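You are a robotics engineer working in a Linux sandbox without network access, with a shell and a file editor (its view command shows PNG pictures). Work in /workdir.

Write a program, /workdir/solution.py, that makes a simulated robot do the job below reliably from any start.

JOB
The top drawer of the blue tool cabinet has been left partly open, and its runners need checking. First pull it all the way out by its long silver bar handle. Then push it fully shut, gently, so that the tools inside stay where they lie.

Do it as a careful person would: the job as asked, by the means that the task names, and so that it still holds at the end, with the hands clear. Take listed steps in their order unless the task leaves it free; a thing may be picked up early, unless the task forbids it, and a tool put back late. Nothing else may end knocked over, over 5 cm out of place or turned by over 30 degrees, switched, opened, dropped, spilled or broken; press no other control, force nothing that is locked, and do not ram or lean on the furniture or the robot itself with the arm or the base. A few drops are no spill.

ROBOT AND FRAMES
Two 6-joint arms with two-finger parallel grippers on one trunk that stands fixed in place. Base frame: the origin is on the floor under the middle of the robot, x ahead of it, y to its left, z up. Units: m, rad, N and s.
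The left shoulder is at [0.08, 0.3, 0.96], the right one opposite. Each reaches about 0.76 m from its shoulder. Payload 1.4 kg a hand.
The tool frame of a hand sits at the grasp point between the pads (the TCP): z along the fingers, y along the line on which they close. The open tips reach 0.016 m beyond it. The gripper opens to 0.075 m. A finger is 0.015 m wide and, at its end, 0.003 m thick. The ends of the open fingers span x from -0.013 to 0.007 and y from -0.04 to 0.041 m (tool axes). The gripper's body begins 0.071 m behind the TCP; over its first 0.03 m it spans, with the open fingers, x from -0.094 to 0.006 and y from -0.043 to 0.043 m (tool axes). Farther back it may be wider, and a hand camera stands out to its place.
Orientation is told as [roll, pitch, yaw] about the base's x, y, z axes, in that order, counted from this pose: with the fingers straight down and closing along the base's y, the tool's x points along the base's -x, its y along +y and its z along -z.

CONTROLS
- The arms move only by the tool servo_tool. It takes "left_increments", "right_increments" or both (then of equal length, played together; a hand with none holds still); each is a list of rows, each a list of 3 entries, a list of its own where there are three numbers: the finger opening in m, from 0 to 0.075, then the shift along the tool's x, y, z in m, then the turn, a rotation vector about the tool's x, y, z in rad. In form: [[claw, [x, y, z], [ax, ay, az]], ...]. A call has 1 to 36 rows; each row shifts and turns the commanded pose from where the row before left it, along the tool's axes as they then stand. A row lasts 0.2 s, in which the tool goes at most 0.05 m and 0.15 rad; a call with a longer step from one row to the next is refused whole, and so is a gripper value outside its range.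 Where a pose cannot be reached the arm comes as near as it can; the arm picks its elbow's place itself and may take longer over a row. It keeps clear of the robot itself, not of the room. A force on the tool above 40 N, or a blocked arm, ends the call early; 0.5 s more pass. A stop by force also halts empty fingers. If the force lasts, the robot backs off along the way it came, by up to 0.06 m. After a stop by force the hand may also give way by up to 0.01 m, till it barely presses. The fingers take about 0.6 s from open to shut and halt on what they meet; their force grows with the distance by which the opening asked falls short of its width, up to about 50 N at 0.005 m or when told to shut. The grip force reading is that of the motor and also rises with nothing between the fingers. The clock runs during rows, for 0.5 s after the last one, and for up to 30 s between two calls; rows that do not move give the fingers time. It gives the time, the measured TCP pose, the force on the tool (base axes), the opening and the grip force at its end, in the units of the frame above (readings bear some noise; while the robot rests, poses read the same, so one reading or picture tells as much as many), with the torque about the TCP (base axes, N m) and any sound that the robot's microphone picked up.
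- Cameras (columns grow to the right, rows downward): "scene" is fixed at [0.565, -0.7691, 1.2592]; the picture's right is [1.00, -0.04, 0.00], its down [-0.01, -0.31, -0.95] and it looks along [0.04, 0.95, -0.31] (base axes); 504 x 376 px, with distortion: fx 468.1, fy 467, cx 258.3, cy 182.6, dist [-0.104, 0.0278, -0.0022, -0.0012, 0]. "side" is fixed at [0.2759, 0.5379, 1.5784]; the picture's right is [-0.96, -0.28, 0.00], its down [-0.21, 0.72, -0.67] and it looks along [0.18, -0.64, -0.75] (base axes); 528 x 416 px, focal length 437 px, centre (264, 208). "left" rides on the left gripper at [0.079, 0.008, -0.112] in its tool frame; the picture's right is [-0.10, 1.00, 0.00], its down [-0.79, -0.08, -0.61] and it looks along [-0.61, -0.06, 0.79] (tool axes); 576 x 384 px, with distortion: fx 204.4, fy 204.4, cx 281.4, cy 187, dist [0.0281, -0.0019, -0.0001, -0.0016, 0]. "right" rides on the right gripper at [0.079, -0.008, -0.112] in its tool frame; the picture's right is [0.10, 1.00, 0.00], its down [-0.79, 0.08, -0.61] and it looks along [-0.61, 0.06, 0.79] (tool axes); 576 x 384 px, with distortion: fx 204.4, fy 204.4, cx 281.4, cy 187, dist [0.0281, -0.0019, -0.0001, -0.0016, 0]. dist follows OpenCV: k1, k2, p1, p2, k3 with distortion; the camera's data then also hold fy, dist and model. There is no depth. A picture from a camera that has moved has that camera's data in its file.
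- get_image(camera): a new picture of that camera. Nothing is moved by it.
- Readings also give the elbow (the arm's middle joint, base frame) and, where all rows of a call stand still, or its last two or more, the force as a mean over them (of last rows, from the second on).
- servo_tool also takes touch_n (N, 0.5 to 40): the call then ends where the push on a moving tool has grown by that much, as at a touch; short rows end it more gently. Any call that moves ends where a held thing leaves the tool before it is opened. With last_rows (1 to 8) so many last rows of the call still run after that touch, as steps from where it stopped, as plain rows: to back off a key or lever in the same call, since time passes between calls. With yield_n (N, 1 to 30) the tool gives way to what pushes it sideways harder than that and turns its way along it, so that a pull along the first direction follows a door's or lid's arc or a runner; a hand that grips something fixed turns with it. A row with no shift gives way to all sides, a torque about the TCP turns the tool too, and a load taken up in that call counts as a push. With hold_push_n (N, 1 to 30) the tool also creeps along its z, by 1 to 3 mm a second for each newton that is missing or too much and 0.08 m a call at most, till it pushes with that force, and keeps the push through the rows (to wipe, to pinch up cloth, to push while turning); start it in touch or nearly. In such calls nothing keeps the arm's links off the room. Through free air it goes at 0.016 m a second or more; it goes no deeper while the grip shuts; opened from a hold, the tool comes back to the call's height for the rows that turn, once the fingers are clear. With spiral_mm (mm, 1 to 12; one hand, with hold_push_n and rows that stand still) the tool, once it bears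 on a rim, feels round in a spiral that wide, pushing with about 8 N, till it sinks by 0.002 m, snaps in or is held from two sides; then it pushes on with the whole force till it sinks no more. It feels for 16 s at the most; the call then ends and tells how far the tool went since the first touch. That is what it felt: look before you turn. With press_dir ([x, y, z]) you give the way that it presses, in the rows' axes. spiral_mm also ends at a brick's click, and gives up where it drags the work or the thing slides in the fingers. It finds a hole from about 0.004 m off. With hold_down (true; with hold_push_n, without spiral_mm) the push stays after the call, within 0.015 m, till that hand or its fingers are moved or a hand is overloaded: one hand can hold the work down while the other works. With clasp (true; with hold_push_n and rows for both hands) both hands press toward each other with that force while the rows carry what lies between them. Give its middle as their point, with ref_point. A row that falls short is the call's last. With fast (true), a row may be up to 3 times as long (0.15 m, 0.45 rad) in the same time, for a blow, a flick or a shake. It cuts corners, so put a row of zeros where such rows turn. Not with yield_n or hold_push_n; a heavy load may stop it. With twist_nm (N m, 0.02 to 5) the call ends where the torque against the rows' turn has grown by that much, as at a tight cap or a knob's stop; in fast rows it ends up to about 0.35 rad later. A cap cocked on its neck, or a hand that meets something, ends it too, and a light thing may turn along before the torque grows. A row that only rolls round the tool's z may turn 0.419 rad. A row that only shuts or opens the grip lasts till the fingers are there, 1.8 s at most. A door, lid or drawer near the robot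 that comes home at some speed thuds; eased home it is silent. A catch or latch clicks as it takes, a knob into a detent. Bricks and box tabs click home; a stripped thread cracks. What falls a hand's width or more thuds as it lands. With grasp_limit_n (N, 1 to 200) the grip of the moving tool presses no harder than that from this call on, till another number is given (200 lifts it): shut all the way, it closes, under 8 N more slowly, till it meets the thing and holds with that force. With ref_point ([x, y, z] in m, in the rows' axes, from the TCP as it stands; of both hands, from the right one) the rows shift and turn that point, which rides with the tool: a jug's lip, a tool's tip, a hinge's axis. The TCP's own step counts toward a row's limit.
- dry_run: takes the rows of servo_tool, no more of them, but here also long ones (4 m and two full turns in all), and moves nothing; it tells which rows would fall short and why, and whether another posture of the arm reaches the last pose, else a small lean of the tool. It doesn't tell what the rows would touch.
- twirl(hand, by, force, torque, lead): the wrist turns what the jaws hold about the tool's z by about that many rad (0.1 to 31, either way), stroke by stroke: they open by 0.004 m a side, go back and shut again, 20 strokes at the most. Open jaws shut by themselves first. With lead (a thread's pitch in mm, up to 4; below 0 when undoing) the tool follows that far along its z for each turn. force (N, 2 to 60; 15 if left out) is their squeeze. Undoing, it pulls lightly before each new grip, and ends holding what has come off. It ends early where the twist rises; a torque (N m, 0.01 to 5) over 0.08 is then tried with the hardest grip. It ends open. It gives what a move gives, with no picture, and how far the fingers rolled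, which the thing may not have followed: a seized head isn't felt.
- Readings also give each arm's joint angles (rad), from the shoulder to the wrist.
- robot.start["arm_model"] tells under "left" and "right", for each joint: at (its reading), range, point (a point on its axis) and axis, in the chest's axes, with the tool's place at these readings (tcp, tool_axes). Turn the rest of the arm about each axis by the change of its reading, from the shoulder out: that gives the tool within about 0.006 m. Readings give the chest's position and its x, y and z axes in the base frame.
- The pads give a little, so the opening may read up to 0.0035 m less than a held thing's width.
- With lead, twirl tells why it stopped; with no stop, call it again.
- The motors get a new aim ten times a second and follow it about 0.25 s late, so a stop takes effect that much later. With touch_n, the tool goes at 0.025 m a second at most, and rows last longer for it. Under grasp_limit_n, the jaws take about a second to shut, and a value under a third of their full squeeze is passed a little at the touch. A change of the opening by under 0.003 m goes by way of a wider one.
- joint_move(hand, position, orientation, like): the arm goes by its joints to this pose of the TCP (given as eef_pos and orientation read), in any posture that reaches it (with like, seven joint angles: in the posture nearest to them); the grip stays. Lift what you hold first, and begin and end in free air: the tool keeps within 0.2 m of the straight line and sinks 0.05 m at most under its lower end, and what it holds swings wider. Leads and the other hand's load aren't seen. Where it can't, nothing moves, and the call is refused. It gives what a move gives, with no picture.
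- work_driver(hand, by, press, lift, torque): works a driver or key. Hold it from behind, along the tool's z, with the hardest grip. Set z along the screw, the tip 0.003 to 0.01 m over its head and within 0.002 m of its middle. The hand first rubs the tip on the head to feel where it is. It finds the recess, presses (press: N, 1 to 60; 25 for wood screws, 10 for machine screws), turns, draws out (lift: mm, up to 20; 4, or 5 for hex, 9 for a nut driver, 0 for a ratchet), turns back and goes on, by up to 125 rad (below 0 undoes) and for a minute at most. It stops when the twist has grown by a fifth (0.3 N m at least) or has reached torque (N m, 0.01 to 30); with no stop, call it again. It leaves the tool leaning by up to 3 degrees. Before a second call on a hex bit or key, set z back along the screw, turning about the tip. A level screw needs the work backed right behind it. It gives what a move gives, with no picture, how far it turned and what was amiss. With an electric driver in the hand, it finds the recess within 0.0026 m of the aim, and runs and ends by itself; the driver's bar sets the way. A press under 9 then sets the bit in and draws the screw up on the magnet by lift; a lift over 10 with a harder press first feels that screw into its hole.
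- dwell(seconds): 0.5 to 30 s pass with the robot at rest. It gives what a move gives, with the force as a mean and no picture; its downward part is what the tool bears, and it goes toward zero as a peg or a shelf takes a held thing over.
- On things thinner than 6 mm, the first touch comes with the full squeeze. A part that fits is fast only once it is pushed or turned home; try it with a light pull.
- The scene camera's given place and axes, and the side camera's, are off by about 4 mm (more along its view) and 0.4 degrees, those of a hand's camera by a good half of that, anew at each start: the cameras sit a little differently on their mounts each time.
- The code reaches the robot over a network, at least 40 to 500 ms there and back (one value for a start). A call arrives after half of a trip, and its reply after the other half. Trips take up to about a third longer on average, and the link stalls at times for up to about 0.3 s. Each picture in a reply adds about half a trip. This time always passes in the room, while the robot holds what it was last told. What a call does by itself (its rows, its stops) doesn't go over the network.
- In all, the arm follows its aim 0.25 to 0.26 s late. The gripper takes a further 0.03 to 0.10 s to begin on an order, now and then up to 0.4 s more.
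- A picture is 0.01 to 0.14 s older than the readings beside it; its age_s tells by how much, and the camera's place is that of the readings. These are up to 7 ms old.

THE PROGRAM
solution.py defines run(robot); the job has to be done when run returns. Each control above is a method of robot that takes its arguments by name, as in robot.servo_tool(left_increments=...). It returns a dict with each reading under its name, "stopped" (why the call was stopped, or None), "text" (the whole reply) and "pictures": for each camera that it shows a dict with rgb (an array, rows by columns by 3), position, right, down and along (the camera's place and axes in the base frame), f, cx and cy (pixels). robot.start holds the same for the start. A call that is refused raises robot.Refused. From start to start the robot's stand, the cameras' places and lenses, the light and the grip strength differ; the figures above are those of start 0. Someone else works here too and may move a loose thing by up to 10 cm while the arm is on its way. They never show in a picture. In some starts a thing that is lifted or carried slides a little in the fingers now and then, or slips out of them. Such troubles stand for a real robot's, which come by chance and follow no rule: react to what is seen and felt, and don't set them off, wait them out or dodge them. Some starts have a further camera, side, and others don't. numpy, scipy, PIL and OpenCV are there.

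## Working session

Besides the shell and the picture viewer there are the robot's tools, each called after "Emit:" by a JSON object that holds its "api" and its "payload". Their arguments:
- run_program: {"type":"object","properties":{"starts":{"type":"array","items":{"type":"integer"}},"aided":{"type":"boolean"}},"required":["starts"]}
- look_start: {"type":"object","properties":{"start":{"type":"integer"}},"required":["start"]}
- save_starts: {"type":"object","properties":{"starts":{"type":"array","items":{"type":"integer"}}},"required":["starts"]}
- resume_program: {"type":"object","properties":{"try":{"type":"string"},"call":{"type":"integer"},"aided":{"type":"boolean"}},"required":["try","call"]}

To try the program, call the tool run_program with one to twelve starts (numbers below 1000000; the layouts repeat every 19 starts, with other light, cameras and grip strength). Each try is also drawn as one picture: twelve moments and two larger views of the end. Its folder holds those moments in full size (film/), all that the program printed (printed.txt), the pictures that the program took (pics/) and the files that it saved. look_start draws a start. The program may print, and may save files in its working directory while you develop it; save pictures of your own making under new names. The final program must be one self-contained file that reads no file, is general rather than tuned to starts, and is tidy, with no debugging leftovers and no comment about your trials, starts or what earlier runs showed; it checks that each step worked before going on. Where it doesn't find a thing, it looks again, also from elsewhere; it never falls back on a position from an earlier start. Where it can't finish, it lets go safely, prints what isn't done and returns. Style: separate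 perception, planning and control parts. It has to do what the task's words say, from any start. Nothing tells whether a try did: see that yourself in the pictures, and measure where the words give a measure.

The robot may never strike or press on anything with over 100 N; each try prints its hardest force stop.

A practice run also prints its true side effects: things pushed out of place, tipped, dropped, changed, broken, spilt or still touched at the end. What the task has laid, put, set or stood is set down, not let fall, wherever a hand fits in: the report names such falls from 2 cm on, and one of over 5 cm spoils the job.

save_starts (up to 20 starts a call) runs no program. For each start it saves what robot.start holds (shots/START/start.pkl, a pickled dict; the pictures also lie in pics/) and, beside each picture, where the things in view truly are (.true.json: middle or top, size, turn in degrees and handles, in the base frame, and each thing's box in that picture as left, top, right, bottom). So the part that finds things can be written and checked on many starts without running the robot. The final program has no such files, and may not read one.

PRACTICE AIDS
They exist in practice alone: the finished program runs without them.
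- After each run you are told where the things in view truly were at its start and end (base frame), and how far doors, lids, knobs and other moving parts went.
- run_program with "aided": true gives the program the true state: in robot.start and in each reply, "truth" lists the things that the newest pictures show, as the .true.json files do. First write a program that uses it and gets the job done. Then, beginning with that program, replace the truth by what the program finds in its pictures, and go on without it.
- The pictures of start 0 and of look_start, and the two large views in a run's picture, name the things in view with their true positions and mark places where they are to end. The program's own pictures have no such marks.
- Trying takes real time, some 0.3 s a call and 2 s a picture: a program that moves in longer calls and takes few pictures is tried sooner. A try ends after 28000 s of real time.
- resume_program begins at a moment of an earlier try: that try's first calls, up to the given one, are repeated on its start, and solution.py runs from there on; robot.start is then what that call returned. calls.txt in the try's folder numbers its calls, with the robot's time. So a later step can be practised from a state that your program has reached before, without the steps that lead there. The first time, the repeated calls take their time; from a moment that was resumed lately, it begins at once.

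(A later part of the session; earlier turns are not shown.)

```bash
cd /workdir && cp main.py solution.py && wc -l solution.py && cat solution.py
```

```text
609 solution.py
"""Pull the tool cabinet's top drawer right out by its bar handle, then ease it shut.

Perception finds the handle in the hands' cameras, planning picks a grip that the arm can
carry through the whole stroke, and control closes in by sight and feels for both end stops.
"""
import warnings
from dataclasses import dataclass
from functools import partial

import cv2
import numpy as np
from scipy.ndimage import gaussian_filter1d
from scipy.optimize import least_squares
from scipy.spatial.transform import Rotation

UP = np.array([0.0, 0.0, 1.0])
SIDE = {"left": 1, "right": -1}

# The handle is an angle section: a level plate with a lip hanging from its front edge (m).
LIP_HEIGHT = 0.023
PLATE_DEPTH = 0.035


class Trouble(Exception):
    """A step did not work; the message tells what was seen or felt."""


def turn(rotvec):
    return Rotation.from_rotvec(rotvec).as_matrix()


# ------------------------------------------------------------------------------ perception

GRAIN = 0.001  # spacing of the slopes at which a squared-up picture is sampled


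@dataclass
class Drawer:
    """The top drawer in the base frame."""
    handle: np.ndarray  # middle of the handle's lip
    inward: np.ndarray  # unit vector along the runners, toward shut
    length: float       # of the handle
    opening: float      # how far it stands out from the other drawers

    @property
    def heading(self):
        return np.arctan2(self.inward[1], self.inward[0])

    @property
    def left(self):
        return np.array([-np.sin(self.heading), np.cos(self.heading), 0.0])


@dataclass
class Strip:
    """A handle in a squared-up picture: the upward slopes of the rays to its lip's edges."""
    top: float
    bottom: float


def stretches(flags):
    """The first and past-the-last index of each stretch where flags is true."""
    return np.flatnonzero(np.diff(np.r_[0, flags.astype(int), 0])).reshape(-1, 2)


def median(values, axis=None):
    """The median of what lies inside the picture; NaN where nothing does."""
    with warnings.catch_warnings():
        warnings.simplefilter("ignore", RuntimeWarning)
        return np.nanmedian(values, axis=axis)


class FrontView:
    """A picture of the cabinet, squared up to its front by the cabinet's own straight edges.

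    A hand is truly turned some degrees from where it is read. `square` takes the base axes,
    as that hand reads them, to the cabinet's (inward, left, up). A ray is then told by its
    slopes: `across` is left over inward, `up` is up over inward.
    """

    def __init__(self, picture, guess, spread):
        self.position = np.array(picture["position"], float)
        self.axes = np.array([picture["right"], picture["down"], picture["along"]], float).T
        self.lens = np.array([[picture["f"], 0, picture["cx"]],
                              [0, picture.get("fy", picture["f"]), picture["cy"]], [0, 0, 1]])
        dist = np.array(picture.get("dist", np.zeros(5)), float)
        rgb = cv2.undistort(picture["rgb"], self.lens, dist).astype(np.float32)
        self.inside = cv2.undistort(np.ones(rgb.shape[:2], np.float32), self.lens, dist) > 0.99

        # In red, metal is bright and paint is dark; blue is 0 on plain things, 1 on the paint.
        self.red = rgb[..., 0]
        smooth = cv2.GaussianBlur(rgb, (0, 0), 0.6) + 8
        hue = np.log(smooth[..., 2] / smooth[..., 0])
        plain, paint = np.percentile(hue[self.inside], [40, 95])
        self.blue = (hue - plain) / max(paint - plain, 0.2)
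        self.square = self._fit_square(guess, spread)

    def _edge_planes(self):
        """Normals of the planes through the camera and each edge on the paint, and lengths."""
        detector = cv2.createLineSegmentDetector()
        layers = (255 * (self.red / 255) ** 0.6, np.clip(60 + 110 * self.blue, 0, 255))
        found = [detector.detect(layer.astype(np.uint8))[0] for layer in layers]
        ends = np.concatenate([np.empty((0, 2, 2))]
                              + [lines.reshape(-1, 2, 2) for lines in found if lines is not None])
        length = np.linalg.norm(ends[:, 0] - ends[:, 1], axis=1)

        paint = cv2.GaussianBlur(self.blue, (0, 0), 1.5) > 0.5
        near = cv2.dilate(paint.astype(np.uint8), np.ones((9, 9), np.uint8))
        near &= cv2.erode(self.inside.astype(np.uint8), np.ones((7, 7), np.uint8))
        share = np.linspace(0.1, 0.9, 9)[None, :, None]
        spots = ends[:, :1] * (1 - share) + ends[:, 1:] * share
        spots = np.clip(spots, 0, np.array(near.shape[::-1]) - 1).astype(int)
        keep = (length > 15) & (near[spots[..., 1], spots[..., 0]].mean(axis=1) > 0.7)
        if keep.sum() < 4:
            raise Trouble("no blue cabinet is in view")

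        pixels = np.dstack([ends[keep], np.ones((keep.sum(), 2))])
        rays = pixels @ (self.axes @ np.linalg.inv(self.lens)).T
        normals = np.cross(rays[:, 0], rays[:, 1])
        return normals / np.linalg.norm(normals, axis=1, keepdims=True), length[keep]

    def _fit_square(self, guess, spread):
        """The rotation near guess under which most edges run level or plumb."""
        normals, length = self._edge_planes()
        normals = normals @ guess.T

        def misfit(rotvec):
            return np.abs(turn(rotvec)[..., 1:, :] @ normals.T).min(axis=-2)

        tilts, yaws = np.linspace(-2, 2, 13) * spread, np.linspace(-4, 4, 25) * spread
        grid = np.stack(np.meshgrid(tilts, tilts, yaws), -1).reshape(-1, 3)
        rough = grid[(np.exp(-0.5 * (misfit(grid) / 0.03) ** 2) @ length).argmax()]
        weight = np.minimum(length, 120) / 0.3
        fit = least_squares(lambda x: np.r_[weight * misfit(x), x / spread], rough,
                            loss="cauchy", f_scale=1.5)
        return turn(fit.x) @ guess

    def sample(self, layer, across, up):
        """The layer on a grid of slopes (rows: up, columns: across); NaN outside the picture."""
        a, b = np.meshgrid(across, up)
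        pixel = np.dstack([np.ones_like(a), a, b]) @ (self.square @ self.axes @ self.lens.T)
        spot = (pixel[..., :2] / np.maximum(pixel[..., 2:], 1e-3)).astype(np.float32)
        layer = np.where(self.inside, layer, np.nan).astype(np.float32)
        return cv2.remap(layer, spot[..., 0], spot[..., 1], cv2.INTER_LINEAR,
                         borderValue=float("nan"))

    def paint_span(self):
        """The across slopes that bound the middle part of the cabinet's front."""
        across = np.arange(-2, 2, 0.004)
        count = (self.sample(self.blue, across, np.arange(0, -1.5, -0.01)) > 0.45).sum(axis=0)
        if not count.any():
            raise Trouble("no blue cabinet is in view")
        first, last = max(stretches(count > 0.3 * count.max()), key=np.ptp)
        return across[first] + (across[last - 1] - across[first]) * np.array([0.1, 0.9])

    def strips(self, span):
        """The bright level strips between paint that cross the span, from the top down."""
        up, across = np.arange(0.7, -1.5, -GRAIN), np.linspace(*span, 80)
        red = gaussian_filter1d(median(self.sample(self.red, across, up), axis=1), 2)
        blue = median(self.sample(self.blue, across, up), axis=1)
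        change = np.gradient(red)
        found = []
        for first, last in stretches(red > 1.5 * median(red[blue > 0.6]) + 15):
            front = 30 if found else 100  # a whole drawer front shows under the top handle
            if last - first < 25 or first < 10 or last + front > len(up):
                continue
            if not np.isfinite(change[first - 10:last + 10]).all():
                continue
            if not blue[first:last].min() < 0.35 < blue[last + 15:last + front].min():
                continue
            if not (blue[max(first - 100, 0):first] > 0.7).any():
                continue
            upper = first - 10 + change[first - 10:first + 15].argmax()
            lower = last - 15 + change[last - 15:last + 10].argmin()
            # From above the plate shows as well; the glint on the bend parts it from the lip.
            lip_share = LIP_HEIGHT / (LIP_HEIGHT + PLATE_DEPTH * max(0.0, -up[upper]))
            reach = max(1, int((lower - upper) * (1 - 0.8 * lip_share)))
            found.append(Strip(up[upper + red[upper:upper + reach].argmax()], up[lower]))
        return found

    def ends(self, strip, span):
        """The across slopes of a strip's right and left end."""
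        across = np.arange(span[0] - 0.7, span[1] + 0.7, GRAIN)
        on_lip = strip.bottom + np.linspace(0.012, 0.022, 4)
        under_lip = strip.bottom - np.linspace(0.02, 0.04, 4)
        lip = self.sample(self.red, across, on_lip).mean(axis=0)
        shade = self.sample(self.red, across, under_lip).mean(axis=0)
        paint = self.sample(self.blue, across, under_lip).mean(axis=0)
        middle = (across > span[0]) & (across < span[1])
        metal = lip > (median(lip[middle]) + median(shade[middle])) / 2
        parts = [(first, last) for first, last
                 in stretches(metal & (paint > 0.4 * median(paint[middle])))
                 if last - first > 60 and middle[first:last].any()]
        if not parts:
            raise Trouble("a handle's ends do not show")
        first, last = parts[0][0], parts[-1][1]
        if not np.isfinite((lip + paint)[max(first - 10, 0):last + 10]).all():
            raise Trouble("a handle runs out of the picture")
        return across[[first, last - 1]]


def locate_drawer(pictures):
    """Find the top drawer in two pictures taken side by side, from above and in front.

    All handles are equally long, so each camera knows its place in handle lengths from a
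    shut drawer's handle; the step between the cameras gives that length and the heading.
    """
    cameras, places, ranges, slopes = [], [], [], []
    for picture in pictures:
        view = FrontView(picture, np.eye(3), 0.1)
        span = view.paint_span()
        strips = view.strips(span)
        if len(strips) < 2:
            raise Trouble("fewer than two handles show on the cabinet")
        top, lower = (view.ends(strip, span) for strip in strips[:2])
        cameras.append(view.position)
        places.append(-complex(1, lower.mean()) / np.ptp(lower))
        ranges.append(1 / np.ptp(top))
        slopes.append(strips[0].bottom)

    cameras, places, ranges = np.array(cameras), np.array(places), np.array(ranges)
    ground = cameras[:, 0] + 1j * cameras[:, 1]
    frame = (ground[0] - ground[1]) / (places[0] - places[1])
    length, heading = abs(frame), np.angle(frame)
    openings = length * (-places.real - ranges)
    heights = cameras[:, 2] + length * ranges * slopes + LIP_HEIGHT / 2
    if not (0.3 < length < 1.0 and abs(heading) < 0.5 and openings.min() > -0.02
            and np.ptp(openings) < 0.025 and np.ptp(heights) < 0.07):
        raise Trouble("the two cameras disagree about the top drawer")

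    inward = np.array([np.cos(heading), np.sin(heading), 0.0])
    shut = (ground - frame * places).mean()
    handle = np.array([shut.real, shut.imag, heights.mean()]) - openings.mean() * inward
    return Drawer(handle, inward, length, openings.mean())


def measure_lip(view, hand, tcp):
    """How far the lip's middle lies ahead of and above the TCP of a hand that faces it."""
    strips = view.strips(sorted([0.0, 0.5 * SIDE[hand]]))
    if strips:
        top, bottom = strips[0].top, strips[0].bottom
        distance = LIP_HEIGHT / (top - bottom)
        camera = view.square @ (view.position - tcp)
        gap, rise = camera[0] + distance, camera[2] + distance * (top + bottom) / 2
        if -0.03 < gap < 0.35 and abs(rise) < 0.07:
            return gap, rise
    raise Trouble("the handle does not show ahead of the fingers")


# -------------------------------------------------------------------------------- planning

FINGERS_DOWN = np.diag([-1.0, 1.0, -1.0])
USUAL_TRAVEL = 0.38  # of such runners; it guides the choice of grip, the stop itself is felt


def raised_pose(hand, x, y, z, tilt):
    """A hand held high, tipped forward by tilt (degrees) and turned a little to the middle."""
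    tipped = Rotation.from_euler("xyz", [0, -tilt, -10 * SIDE[hand]], degrees=True)
    return np.array([x, y, z]), tipped.as_matrix() @ FINGERS_DOWN


def viewpoints(middle):
    """Pairs of hand poses from which to look for the cabinet, the likeliest first."""
    for x, shift, tilt in ((0.37, 0.0, 35), (0.35, -0.08, 33), (0.35, 0.08, 33), (0.32, 0.0, 30),
                           (0.35, -0.2, 33), (0.35, 0.2, 33), (0.40, 0.0, 37)):
        yield {hand: raised_pose(hand, x, middle + shift + 0.15 * side, 1.07, tilt)
               for hand, side in SIDE.items()}


def parking_pose(hand):
    """Above and beside the drawer's path."""
    return raised_pose(hand, 0.33, 0.45 * SIDE[hand], 1.10, 50)


def choose_hand(drawer):
    return "left" if drawer.handle[1] > 0 else "right"


def grips(drawer, hand):
    """TCP poses on the lip, the best first: fingers nearly level, closing up and down.

    The camera lies toward the robot's middle. The arm makes so long a level stroke only
    near that middle, and only with the fingers dipping a little.
    """
    room = drawer.length / 2 - 0.1
    for dip in np.radians([8, 11, 14]):
        along = np.cos(dip) * np.cross(drawer.left, UP) - np.sin(dip) * UP
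        sideways = -SIDE[hand] * drawer.left
        rotation = np.c_[sideways, np.cross(along, sideways), along]
        for aside in (0.04, 0.07, 0.10, 0.01, 0.13):
            offset = np.clip(aside * SIDE[hand] - drawer.handle[1], -room, room)
            yield drawer.handle + offset * drawer.left, rotation


def choose_grip(drawer, hand, openings, in_reach):
    """The grip that takes the drawer to all these openings with the most reach to spare."""
    shifts = [drawer.opening - opening for opening in openings]
    for spare in (0.035, 0.025, 0.015, 0.005, -0.02):
        stations = [0.0] + [shift + spare * np.sign(shift) for shift in shifts]
        for point, rotation in grips(drawer, hand):
            if in_reach([(point + station * drawer.inward, rotation) for station in stations]):
                return point, rotation
    raise Trouble("no grip on the handle keeps the stroke in reach")


# --------------------------------------------------------------------------------- control

ROW_TIME = 0.2
MOST_ROWS = 36
OPEN, NARROW, SHUT = 0.075, 0.004, 0.0  # finger openings (m)
TRANSIT, APPROACH, GLIDE, CREEP = 0.15, 0.05, 0.02, 0.0075  # speeds (m/s)

FIRST_GAP, LAST_GAP = 0.15, 0.04  # from the TCP to the lip, at the first and last halt (m)
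GRIP_GAP = 0.003                  # in the grip: keeps the upper fingertip off the cabinet (m)
RUN_UP = 0.03                     # enough travel to take up the joints' friction (m)
HELD_WIDTH = (0.015, 0.04)        # finger openings that mean the handle is held (m)
LEG = 0.06                        # longest glide between two checks of the hold (m)
COARSE, FINE = 0.003, 0.0012      # steps in feeling for the outer and the stiff inner stop (m)
CREEP_ZONE = 0.02                 # last part of the way home, made in fine steps (m)
TOUCH = 12.0                      # rise in force that ends a glide (N)
FIRM, SEATED = 22.0, 14.0         # force that shows a stop, before and after the click (N)
FLUSH = 0.0015                    # a drawer seen to stand out less than this is shut (m)
LOOK_AGAIN = (0.02, 0.04, -0.02)  # heights over the handle from which to look again (m)
ATTEMPTS = 4                      # at each stage of the job


def row_count(start, goal, step):
    angle = Rotation.from_matrix(start[1].T @ goal[1]).magnitude()
    return int(np.ceil(max(1, np.linalg.norm(goal[0] - start[0]) / step - 1e-6, angle / 0.12)))


def straight_rows(start, goal, claw, count):
    """Servo rows that go evenly from one pose to another."""
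    shift = start[1].T @ (goal[0] - start[0]) / count
    spin = Rotation.from_matrix(start[1].T @ goal[1]).as_rotvec() / count
    return [[claw, (turn(-i * spin) @ shift).tolist(), spin.tolist()] for i in range(count)]


class Body:
    """The robot with its newest readings."""

    def __init__(self, robot):
        self.robot = robot
        self.reading = robot.start

    def pose(self, hand):
        turned = Rotation.from_euler("xyz", self.reading[f"{hand}_orientation"]).as_matrix()
        return np.array(self.reading[f"{hand}_eef_pos"], float), turned @ FINGERS_DOWN

    def picture(self, hand):
        return self.robot.get_image(camera=hand)["pictures"][hand]

    def servo(self, goals, claw, speed, **limits):
        """Take each hand straight to its goal pose; tells why it was stopped, if it was."""
        count = max(row_count(self.pose(hand), goal, speed * ROW_TIME)
                    for hand, goal in goals.items())
        rows = {f"{hand}_increments": straight_rows(self.pose(hand), goal, claw, count)
                for hand, goal in goals.items()}
        for first in range(0, count, MOST_ROWS):
            part = {name: each[first:first + MOST_ROWS] for name, each in rows.items()}
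            self.reading = self.robot.servo_tool(**part, **limits)
            if self.reading["stopped"]:
                break
        return self.reading["stopped"]

    def move(self, goals, claw, speed):
        """A move through free air, where nothing should stop it."""
        if self.servo(goals, claw, speed):
            raise Trouble(f"a free move was stopped: {self.reading['stopped']}")

    def set_fingers(self, hand, claws):
        rows = [[float(claw), [0.0] * 3, [0.0] * 3] for claw in claws]
        self.reading = self.robot.servo_tool(**{f"{hand}_increments": rows})

    def in_reach(self, hand, poses):
        rows = []
        for start, goal in zip([self.pose(hand)] + poses, poses):
            rows += straight_rows(start, goal, OPEN, row_count(start, goal, 0.06))
        reply = self.robot.dry_run(**{f"{hand}_increments": rows[:MOST_ROWS]})
        return "every row is in reach" in reply["text"]

    def survey(self, middle=0.0):
        """Raise both hands and find the top drawer, from another place if need be."""
        for goals in viewpoints(middle):
            self.move(goals, NARROW, TRANSIT)
            try:
                return locate_drawer([self.picture(hand) for hand in SIDE])
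            except Trouble as trouble:
                reason = trouble
        raise Trouble(f"the top drawer was not found ({reason})")


class Grasp:
    """One hand at the handle. It keeps `drawer` up to date with what it sees and feels."""

    def __init__(self, body, drawer):
        self.body, self.drawer = body, drawer
        self.hand = choose_hand(drawer)
        self.square = None    # the squaring rotation of this hand's newest picture
        self.around = False   # whether the fingers are above and below the handle
        self.taken_at = None  # where the TCP was when they shut on it

    @property
    def tcp(self):
        return self.body.pose(self.hand)[0]

    @property
    def width(self):
        return self.body.reading[f"{self.hand}_grip_width"]

    def _shift(self, by, claw, speed, **limits):
        position, rotation = self.body.pose(self.hand)
        return self.body.servo({self.hand: (position + by, rotation)}, claw, speed, **limits)

    def face_handle(self):
        """Park the other hand, then point this one at the handle from a safe distance."""
        idle = next(hand for hand in SIDE if hand != self.hand)
        self.body.move({idle: parking_pose(idle)}, NARROW, TRANSIT)
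        point, rotation = next(grips(self.drawer, self.hand))
        self.body.move({self.hand: (point - FIRST_GAP * self.drawer.inward, rotation)},
                       OPEN, TRANSIT)

    def _look(self, spread):
        """Sight the lip, which puts right the hand's error; gives its gap and rise."""
        drawer, first = self.drawer, self.square is None
        guess = turn(-drawer.heading * UP) if first else self.square
        view = FrontView(self.body.picture(self.hand), guess, spread)
        gap, rise = measure_lip(view, self.hand, self.tcp)
        self.square = view.square
        deeper = (self.tcp - drawer.handle) @ drawer.inward + gap
        drawer.handle = drawer.handle + deeper * drawer.inward
        drawer.handle[2] = self.tcp[2] + rise
        if not first:
            drawer.opening -= deeper
        return gap, rise

    def _find(self):
        """Sight the lip from where the hand is, or else from higher or lower."""
        for height in LOOK_AGAIN:
            try:
                return self._look(0.1)
            except Trouble:
                self._shift((self.drawer.handle[2] + height - self.tcp[2]) * UP, OPEN, APPROACH)
        return self._look(0.1)

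    def _take(self, openings):
        """Close in by sight and grip the handle where the arm can reach these openings."""
        drawer, body, hand = self.drawer, self.body, self.hand
        gap, rise = self._find()
        point, rotation = choose_grip(drawer, hand, openings, partial(body.in_reach, hand))
        place = (point - drawer.handle) @ drawer.left

        def halt_at(distance, run_up=0.0):
            goal = drawer.handle + place * drawer.left - (distance + run_up) * drawer.inward
            body.move({hand: (goal, rotation)}, OPEN, APPROACH)
            if run_up:
                self._shift(run_up * drawer.inward, OPEN, APPROACH)
            return self._look(0.02)

        # Joint friction swallows small moves, so the hand comes to each halt moving inward.
        for _ in range(8):
            run_up = RUN_UP if gap < LAST_GAP + 0.01 else 0.0
            gap, rise = halt_at(max(LAST_GAP, gap - 0.06), run_up)
            if gap < LAST_GAP + 0.01 and abs(rise) < 0.012:
                break
        else:
            raise Trouble("the fingers would not line up with the handle")

        self.around = True
        for _ in range(4):
            gap, rise = halt_at(GRIP_GAP)
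            if abs(gap - GRIP_GAP) < 0.004 and abs(rise) < 0.008:
                break
        else:
            raise Trouble("the handle would not come to lie between the pads")

        body.set_fingers(hand, [SHUT] * 5)
        self._check_hold()
        self.taken_at = self.tcp

    def _check_hold(self):
        if not HELD_WIDTH[0] < self.width < HELD_WIDTH[1]:
            raise Trouble(f"the fingers are {self.width:.3f} m apart, so not on the handle")

    def _drive(self, distance, speed, **limits):
        """Move the held drawer inward; gives the share of that way made, and any stop."""
        drawer, before = self.drawer, self.tcp
        stopped = self._shift(distance * drawer.inward, SHUT, speed, **limits)
        self._check_hold()
        made = (self.tcp - before) @ drawer.inward
        drawer.handle = drawer.handle + self.tcp - before
        drawer.opening -= made
        track = self.tcp - self.taken_at
        if np.linalg.norm(track) > 0.05:  # the runners lead the soft arm and so show their way
            drawer.inward = track / np.linalg.norm(track) * np.sign(track @ drawer.inward)
        return made / distance, bool(stopped)

    def _resistance(self, step):
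        force = self.body.reading[f"{self.hand}_contact_force"]
        return -np.sign(step) * np.dot(force, self.drawer.inward)

    def _seat(self):
        """The catch clicks just short of home: make the rest of the way, lightly."""
        for _ in range(8):
            _, stopped = self._drive(FINE, CREEP)
            if stopped or self._resistance(FINE) > SEATED:
                return

    def _feel(self, step):
        """Press on in small steps: True at an end stop, False once the drawer slides on.

        Joint friction shows in the force, so a stop counts only when it is felt twice.
        """
        progress, firm, jolts = 0.0, 0, 0
        for _ in range(25):
            share, stopped = self._drive(step, CREEP)
            if step > 0 and "click" in self.body.reading["text"]:
                self._seat()
                return True
            firm = firm + (share < 0.5) if self._resistance(step) > FIRM else 0
            jolts += stopped
            if firm + jolts >= 2:
                return True
            progress += share * abs(step)
            if progress > 0.008:
                return False
        raise Trouble("the hand gets no farther, yet feels no stop")

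    def _glide(self, opening):
        """Slide the drawer evenly toward that opening, till it is there or resists."""
        while abs(self.drawer.opening - opening) > 0.005:
            leg = np.clip(self.drawer.opening - opening, -LEG, LEG)
            share, stopped = self._drive(leg, GLIDE, touch_n=TOUCH)
            if stopped or share < 0.5:
                return

    def _pull(self):
        for _ in range(30):
            if self._feel(-COARSE):
                if self.drawer.opening < USUAL_TRAVEL / 2:
                    raise Trouble(f"the drawer sticks {self.drawer.opening:.2f} m out")
                return
            self._glide(2 * USUAL_TRAVEL)
        raise Trouble("no outer stop was felt")

    def _push(self):
        for _ in range(30):
            far = self.drawer.opening > CREEP_ZONE + 0.015
            if self._feel(COARSE if far else FINE):
                return
            if far:
                self._glide(CREEP_ZONE)
        raise Trouble("no inner stop was felt")

    def _persist(self, action, openings):
        """Do the action on the held handle; after a failure, step back and grip afresh."""
        for attempt in range(ATTEMPTS):
            try:
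                if self.taken_at is None:
                    self._take(openings[:1] if attempt else openings)
                return action()
            except Trouble as trouble:
                reason = trouble
                print(f"Setback: {trouble}.")
                self.let_go(LAST_GAP)
        raise reason

    def pull_out(self):
        self._persist(self._pull, [USUAL_TRAVEL, 0.0])

    def push_shut(self):
        self._persist(self._push, [0.0])

    def let_go(self, gap):
        """Ease the fingers open, make up for the hand's sag, and draw it back to that gap."""
        if self.around:
            for _ in range(ATTEMPTS):
                if self.width < OPEN - 0.005:
                    self.body.set_fingers(self.hand, np.linspace(abs(self.width), OPEN, 12)[1:])
            ahead, inward = self.drawer.handle - self.tcp, self.drawer.inward
            self._shift(ahead[2] * UP, OPEN, APPROACH)
            self._shift(-max(0.01, gap - ahead @ inward) * inward, OPEN, APPROACH)
            self.around, self.taken_at = False, None


def run(robot):
    body, grasp = Body(robot), None
    undone = "pulling the drawer right out and shutting it"
    try:
        grasp = Grasp(body, body.survey())
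        grasp.face_handle()
        grasp.pull_out()
        print(f"The drawer is out at its stop, about {grasp.drawer.opening:.2f} m.")

        undone = "shutting the drawer and seeing it shut"
        for push in range(ATTEMPTS):
            if push:
                grasp.face_handle()
            grasp.push_shut()
            grasp.let_go(FIRST_GAP)
            grasp = Grasp(body, body.survey(grasp.drawer.handle[1]))
            if grasp.drawer.opening < FLUSH:
                print("The drawer is shut, flush with the others, and the hands are clear.")
                return
        raise Trouble(f"it still stands out by {grasp.drawer.opening:.3f} m")
    except (Trouble, robot.Refused) as trouble:
        if grasp:
            grasp.let_go(2 * LAST_GAP)
        print(f"Not done: {undone}, as {trouble}.")
```

Emit:
{"api": "run_program", "payload": {"starts": [2001,2002,2003,2004,2005,2006,2007,2008,2009,2010,2011,2012], "aided": false}}

```text
start 2001: the program ran to its end; ended at 113 s after 74 calls; force stops 0; side effects: none; picture: runs/021_start2001/film.png
truly, at the start (base frame, m): top tool cabinet drawer middle [0.802, -0.1, 0.852], slid to 0.08 (shut 0.0, open 0.375)
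truly, at the end (base frame, m): top tool cabinet drawer middle [0.882, -0.1, 0.852], slid to 0.0001 (shut 0.0, open 0.375)
truly, parts that move: top tool cabinet drawer slides from 0 (shut) to 375 (open) mm: 80 at the start, -0 to 375 on the way, 0.1 at the end; kitchen scale tare button slides from 0 (shut) to 2 (open) mm: -0 at the start, -0 to -0 on the way, -0 at the end; second tool cabinet drawer slides from 0 (shut) to 375 (open) mm: 0 at the start, 0 to 0 on the way, 0 at the end; third tool cabinet drawer slides from 0 (shut) to 375 (open) mm: 0 at the start, 0 to 0 on the way, 0 at the end
The drawer is out at its stop, about 0.37 m.
The drawer is shut, flush with the others, and the hands are clear.

start 2002: the program ran to its end; ended at 123 s after 78 calls; force stops 0; side effects: none; picture: runs/021_start2002/film.png
truly, at the start (base frame, m): top tool cabinet drawer middle [0.852, -0.05, 0.852], slid to 0.08 (shut 0.0, open 0.375)
truly, at the end (base frame, m): top tool cabinet drawer middle [0.932, -0.05, 0.852], slid to 0.0002 (shut 0.0, open 0.375)
truly, parts that move: top tool cabinet drawer slides from 0 (shut) to 375 (open) mm: 80 at the start, -0 to 375 on the way, 0.2 at the end; kitchen scale tare button slides from 0 (shut) to 2 (open) mm: -0 at the start, -0 to -0 on the way, -0 at the end; second tool cabinet drawer slides from 0 (shut) to 375 (open) mm: 0 at the start, 0 to 0 on the way, 0 at the end; third tool cabinet drawer slides from 0 (shut) to 375 (open) mm: 0 at the start, 0 to 0 on the way, 0 at the end
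The drawer is out at its stop, about 0.37 m.
The drawer is shut, flush with the others, and the hands are clear.

start 2003: the program ran to its end; ended at 126 s after 77 calls; force stops 0; side effects: none; picture: runs/021_start2003/film.png
truly, at the start (base frame, m): top tool cabinet drawer middle [0.802, -0.05, 0.852], slid to 0.08 (shut 0.0, open 0.375)
truly, at the end (base frame, m): top tool cabinet drawer middle [0.882, -0.05, 0.852], slid to -0.0 (shut 0.0, open 0.375)
truly, parts that move: top tool cabinet drawer slides from 0 (shut) to 375 (open) mm: 80 at the start, 0 to 375 on the way, -0 at the end; kitchen scale tare button slides from 0 (shut) to 2 (open) mm: -0 at the start, -0 to -0 on the way, -0 at the end; second tool cabinet drawer slides from 0 (shut) to 375 (open) mm: 0 at the start, 0 to 0 on the way, 0 at the end; third tool cabinet drawer slides from 0 (shut) to 375 (open) mm: 0 at the start, 0 to 0 on the way, 0 at the end
The drawer is out at its stop, about 0.37 m.
The drawer is shut, flush with the others, and the hands are clear.

start 2004: the program ran to its end; ended at 129 s after 79 calls; force stops 0; side effects: none; picture: runs/021_start2004/film.png
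truly, at the start (base frame, m): top tool cabinet drawer middle [0.802, -0.1, 0.852], slid to 0.08 (shut 0.0, open 0.375)
truly, at the end (base frame, m): top tool cabinet drawer middle [0.881, -0.1, 0.852], slid to 0.0005 (shut 0.0, open 0.375)
truly, parts that move: top tool cabinet drawer slides from 0 (shut) to 375 (open) mm: 80 at the start, 0.5 to 375 on the way, 0.5 at the end; kitchen scale tare button slides from 0 (shut) to 2 (open) mm: -0 at the start, -0 to -0 on the way, -0 at the end; second tool cabinet drawer slides from 0 (shut) to 375 (open) mm: 0 at the start, 0 to 0 on the way, 0 at the end; third tool cabinet drawer slides from 0 (shut) to 375 (open) mm: 0 at the start, 0 to 0 on the way, 0 at the end
The drawer is out at its stop, about 0.37 m.
The drawer is shut, flush with the others, and the hands are clear.

start 2005: the program ran to its end; ended at 116 s after 77 calls; force stops 0; side effects: none; picture: runs/021_start2005/film.png
truly, at the start (base frame, m): top tool cabinet drawer middle [0.852, -0.05, 0.852], slid to 0.08 (shut 0.0, open 0.375)
truly, at the end (base frame, m): top tool cabinet drawer middle [0.932, -0.05, 0.852], slid to 0.0001 (shut 0.0, open 0.375)
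truly, parts that move: top tool cabinet drawer slides from 0 (shut) to 375 (open) mm: 80 at the start, -0 to 375 on the way, 0.1 at the end; kitchen scale tare button slides from 0 (shut) to 2 (open) mm: -0 at the start, -0 to -0 on the way, -0 at the end; second tool cabinet drawer slides from 0 (shut) to 375 (open) mm: 0 at the start, 0 to 0 on the way, 0 at the end; third tool cabinet drawer slides from 0 (shut) to 375 (open) mm: 0 at the start, 0 to 0 on the way, 0 at the end
The drawer is out at its stop, about 0.37 m.
The drawer is shut, flush with the others, and the hands are clear.

start 2006: the program ran to its end; ended at 110 s after 85 calls; force stops 0; side effects: none; picture: runs/021_start2006/film.png
truly, at the start (base frame, m): top tool cabinet drawer middle [0.802, -0.05, 0.852], slid to 0.08 (shut 0.0, open 0.375)
truly, at the end (base frame, m): top tool cabinet drawer middle [0.882, -0.05, 0.852], slid to 0.0001 (shut 0.0, open 0.375)
truly, parts that move: top tool cabinet drawer slides from 0 (shut) to 375 (open) mm: 80 at the start, -0 to 375 on the way, 0.1 at the end; kitchen scale tare button slides from 0 (shut) to 2 (open) mm: -0 at the start, -0 to -0 on the way, -0 at the end; second tool cabinet drawer slides from 0 (shut) to 375 (open) mm: 0 at the start, 0 to 0 on the way, 0 at the end; third tool cabinet drawer slides from 0 (shut) to 375 (open) mm: 0 at the start, 0 to 0 on the way, 0 at the end
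The drawer is out at its stop, about 0.36 m.
The drawer is shut, flush with the others, and the hands are clear.

start 2007: the program ran to its end; ended at 147 s after 82 calls; force stops 0; side effects: none; picture: runs/021_start2007/film.png
truly, at the start (base frame, m): top tool cabinet drawer middle [0.802, -0.1, 0.852], slid to 0.08 (shut 0.0, open 0.375)
truly, at the end (base frame, m): top tool cabinet drawer middle [0.882, -0.1, 0.852], slid to 0.0001 (shut 0.0, open 0.375)
truly, parts that move: top tool cabinet drawer slides from 0 (shut) to 375 (open) mm: 80 at the start, -0 to 375 on the way, 0.1 at the end; kitchen scale tare button slides from 0 (shut) to 2 (open) mm: -0 at the start, -0 to -0 on the way, -0 at the end; second tool cabinet drawer slides from 0 (shut) to 375 (open) mm: 0 at the start, 0 to 0 on the way, 0 at the end; third tool cabinet drawer slides from 0 (shut) to 375 (open) mm: 0 at the start, 0 to 0 on the way, 0 at the end
The drawer is out at its stop, about 0.37 m.
The drawer is shut, flush with the others, and the hands are clear.

start 2008: the program ran to its end; ended at 127 s after 79 calls; force stops 0; side effects: none; picture: runs/021_start2008/film.png
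truly, at the start (base frame, m): top tool cabinet drawer middle [0.852, -0.05, 0.852], slid to 0.08 (shut 0.0, open 0.375)
truly, at the end (base frame, m): top tool cabinet drawer middle [0.932, -0.05, 0.852], slid to 0.0001 (shut 0.0, open 0.375)
truly, parts that move: top tool cabinet drawer slides from 0 (shut) to 375 (open) mm: 80 at the start, -0 to 375 on the way, 0.1 at the end; kitchen scale tare button slides from 0 (shut) to 2 (open) mm: -0 at the start, -0 to -0 on the way, -0 at the end; second tool cabinet drawer slides from 0 (shut) to 375 (open) mm: 0 at the start, 0 to 0 on the way, 0 at the end; third tool cabinet drawer slides from 0 (shut) to 375 (open) mm: 0 at the start, 0 to 0 on the way, 0 at the end
The drawer is out at its stop, about 0.37 m.
The drawer is shut, flush with the others, and the hands are clear.

start 2009: the program ran to its end; ended at 118 s after 78 calls; force stops 0; side effects: none; picture: runs/021_start2009/film.png
truly, at the start (base frame, m): top tool cabinet drawer middle [0.802, -0.05, 0.852], slid to 0.08 (shut 0.0, open 0.375)
truly, at the end (base frame, m): top tool cabinet drawer middle [0.882, -0.05, 0.852], slid to 0.0002 (shut 0.0, open 0.375)
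truly, parts that move: top tool cabinet drawer slides from 0 (shut) to 375 (open) mm: 80 at the start, -0 to 375 on the way, 0.2 at the end; kitchen scale tare button slides from 0 (shut) to 2 (open) mm: -0 at the start, -0 to -0 on the way, -0 at the end; second tool cabinet drawer slides from 0 (shut) to 375 (open) mm: 0 at the start, 0 to 0 on the way, 0 at the end; third tool cabinet drawer slides from 0 (shut) to 375 (open) mm: 0 at the start, 0 to 0 on the way, 0 at the end
The drawer is out at its stop, about 0.37 m.
The drawer is shut, flush with the others, and the hands are clear.

start 2010: the program ran to its end; ended at 108 s after 77 calls; force stops 0; side effects: none; picture: runs/021_start2010/film.png
truly, at the start (base frame, m): top tool cabinet drawer middle [0.852, -0.05, 0.852], slid to 0.08 (shut 0.0, open 0.375)
truly, at the end (base frame, m): top tool cabinet drawer middle [0.932, -0.05, 0.852], slid to 0.0001 (shut 0.0, open 0.375)
truly, parts that move: top tool cabinet drawer slides from 0 (shut) to 375 (open) mm: 80 at the start, -0 to 375 on the way, 0.1 at the end; kitchen scale tare button slides from 0 (shut) to 2 (open) mm: -0 at the start, -0 to -0 on the way, -0 at the end; second tool cabinet drawer slides from 0 (shut) to 375 (open) mm: 0 at the start, 0 to 0 on the way, 0 at the end; third tool cabinet drawer slides from 0 (shut) to 375 (open) mm: 0 at the start, 0 to 0 on the way, 0 at the end
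The drawer is out at its stop, about 0.37 m.
The drawer is shut, flush with the others, and the hands are clear.

start 2011: the program ran to its end; ended at 122 s after 79 calls; force stops 0; side effects: none; picture: runs/021_start2011/film.png
truly, at the start (base frame, m): top tool cabinet drawer middle [0.802, -0.05, 0.852], slid to 0.08 (shut 0.0, open 0.375)
truly, at the end (base frame, m): top tool cabinet drawer middle [0.882, -0.05, 0.852], slid to 0.0001 (shut 0.0, open 0.375)
truly, parts that move: top tool cabinet drawer slides from 0 (shut) to 375 (open) mm: 80 at the start, -0 to 375 on the way, 0.1 at the end; kitchen scale tare button slides from 0 (shut) to 2 (open) mm: -0 at the start, -0 to -0 on the way, -0 at the end; second tool cabinet drawer slides from 0 (shut) to 375 (open) mm: 0 at the start, 0 to 0 on the way, 0 at the end; third tool cabinet drawer slides from 0 (shut) to 375 (open) mm: 0 at the start, 0 to 0 on the way, 0 at the end
The drawer is out at its stop, about 0.37 m.
The drawer is shut, flush with the others, and the hands are clear.

start 2012: the program ran to its end; ended at 125 s after 85 calls; force stops 0; side effects: none; picture: runs/021_start2012/film.png
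truly, at the start (base frame, m): top tool cabinet drawer middle [0.802, -0.05, 0.852], slid to 0.08 (shut 0.0, open 0.375)
truly, at the end (base frame, m): top tool cabinet drawer middle [0.882, -0.05, 0.852], slid to 0.0 (shut 0.0, open 0.375)
truly, parts that move: top tool cabinet drawer slides from 0 (shut) to 375 (open) mm: 80 at the start, -0 to 375 on the way, 0 at the end; second tool cabinet drawer slides from 0 (shut) to 375 (open) mm: 0 at the start, 0 to 0 on the way, 0 at the end; third tool cabinet drawer slides from 0 (shut) to 375 (open) mm: 0 at the start, 0 to 0 on the way, 0 at the end
The drawer is out at its stop, about 0.37 m.
The drawer is shut, flush with the others, and the hands are clear.
```

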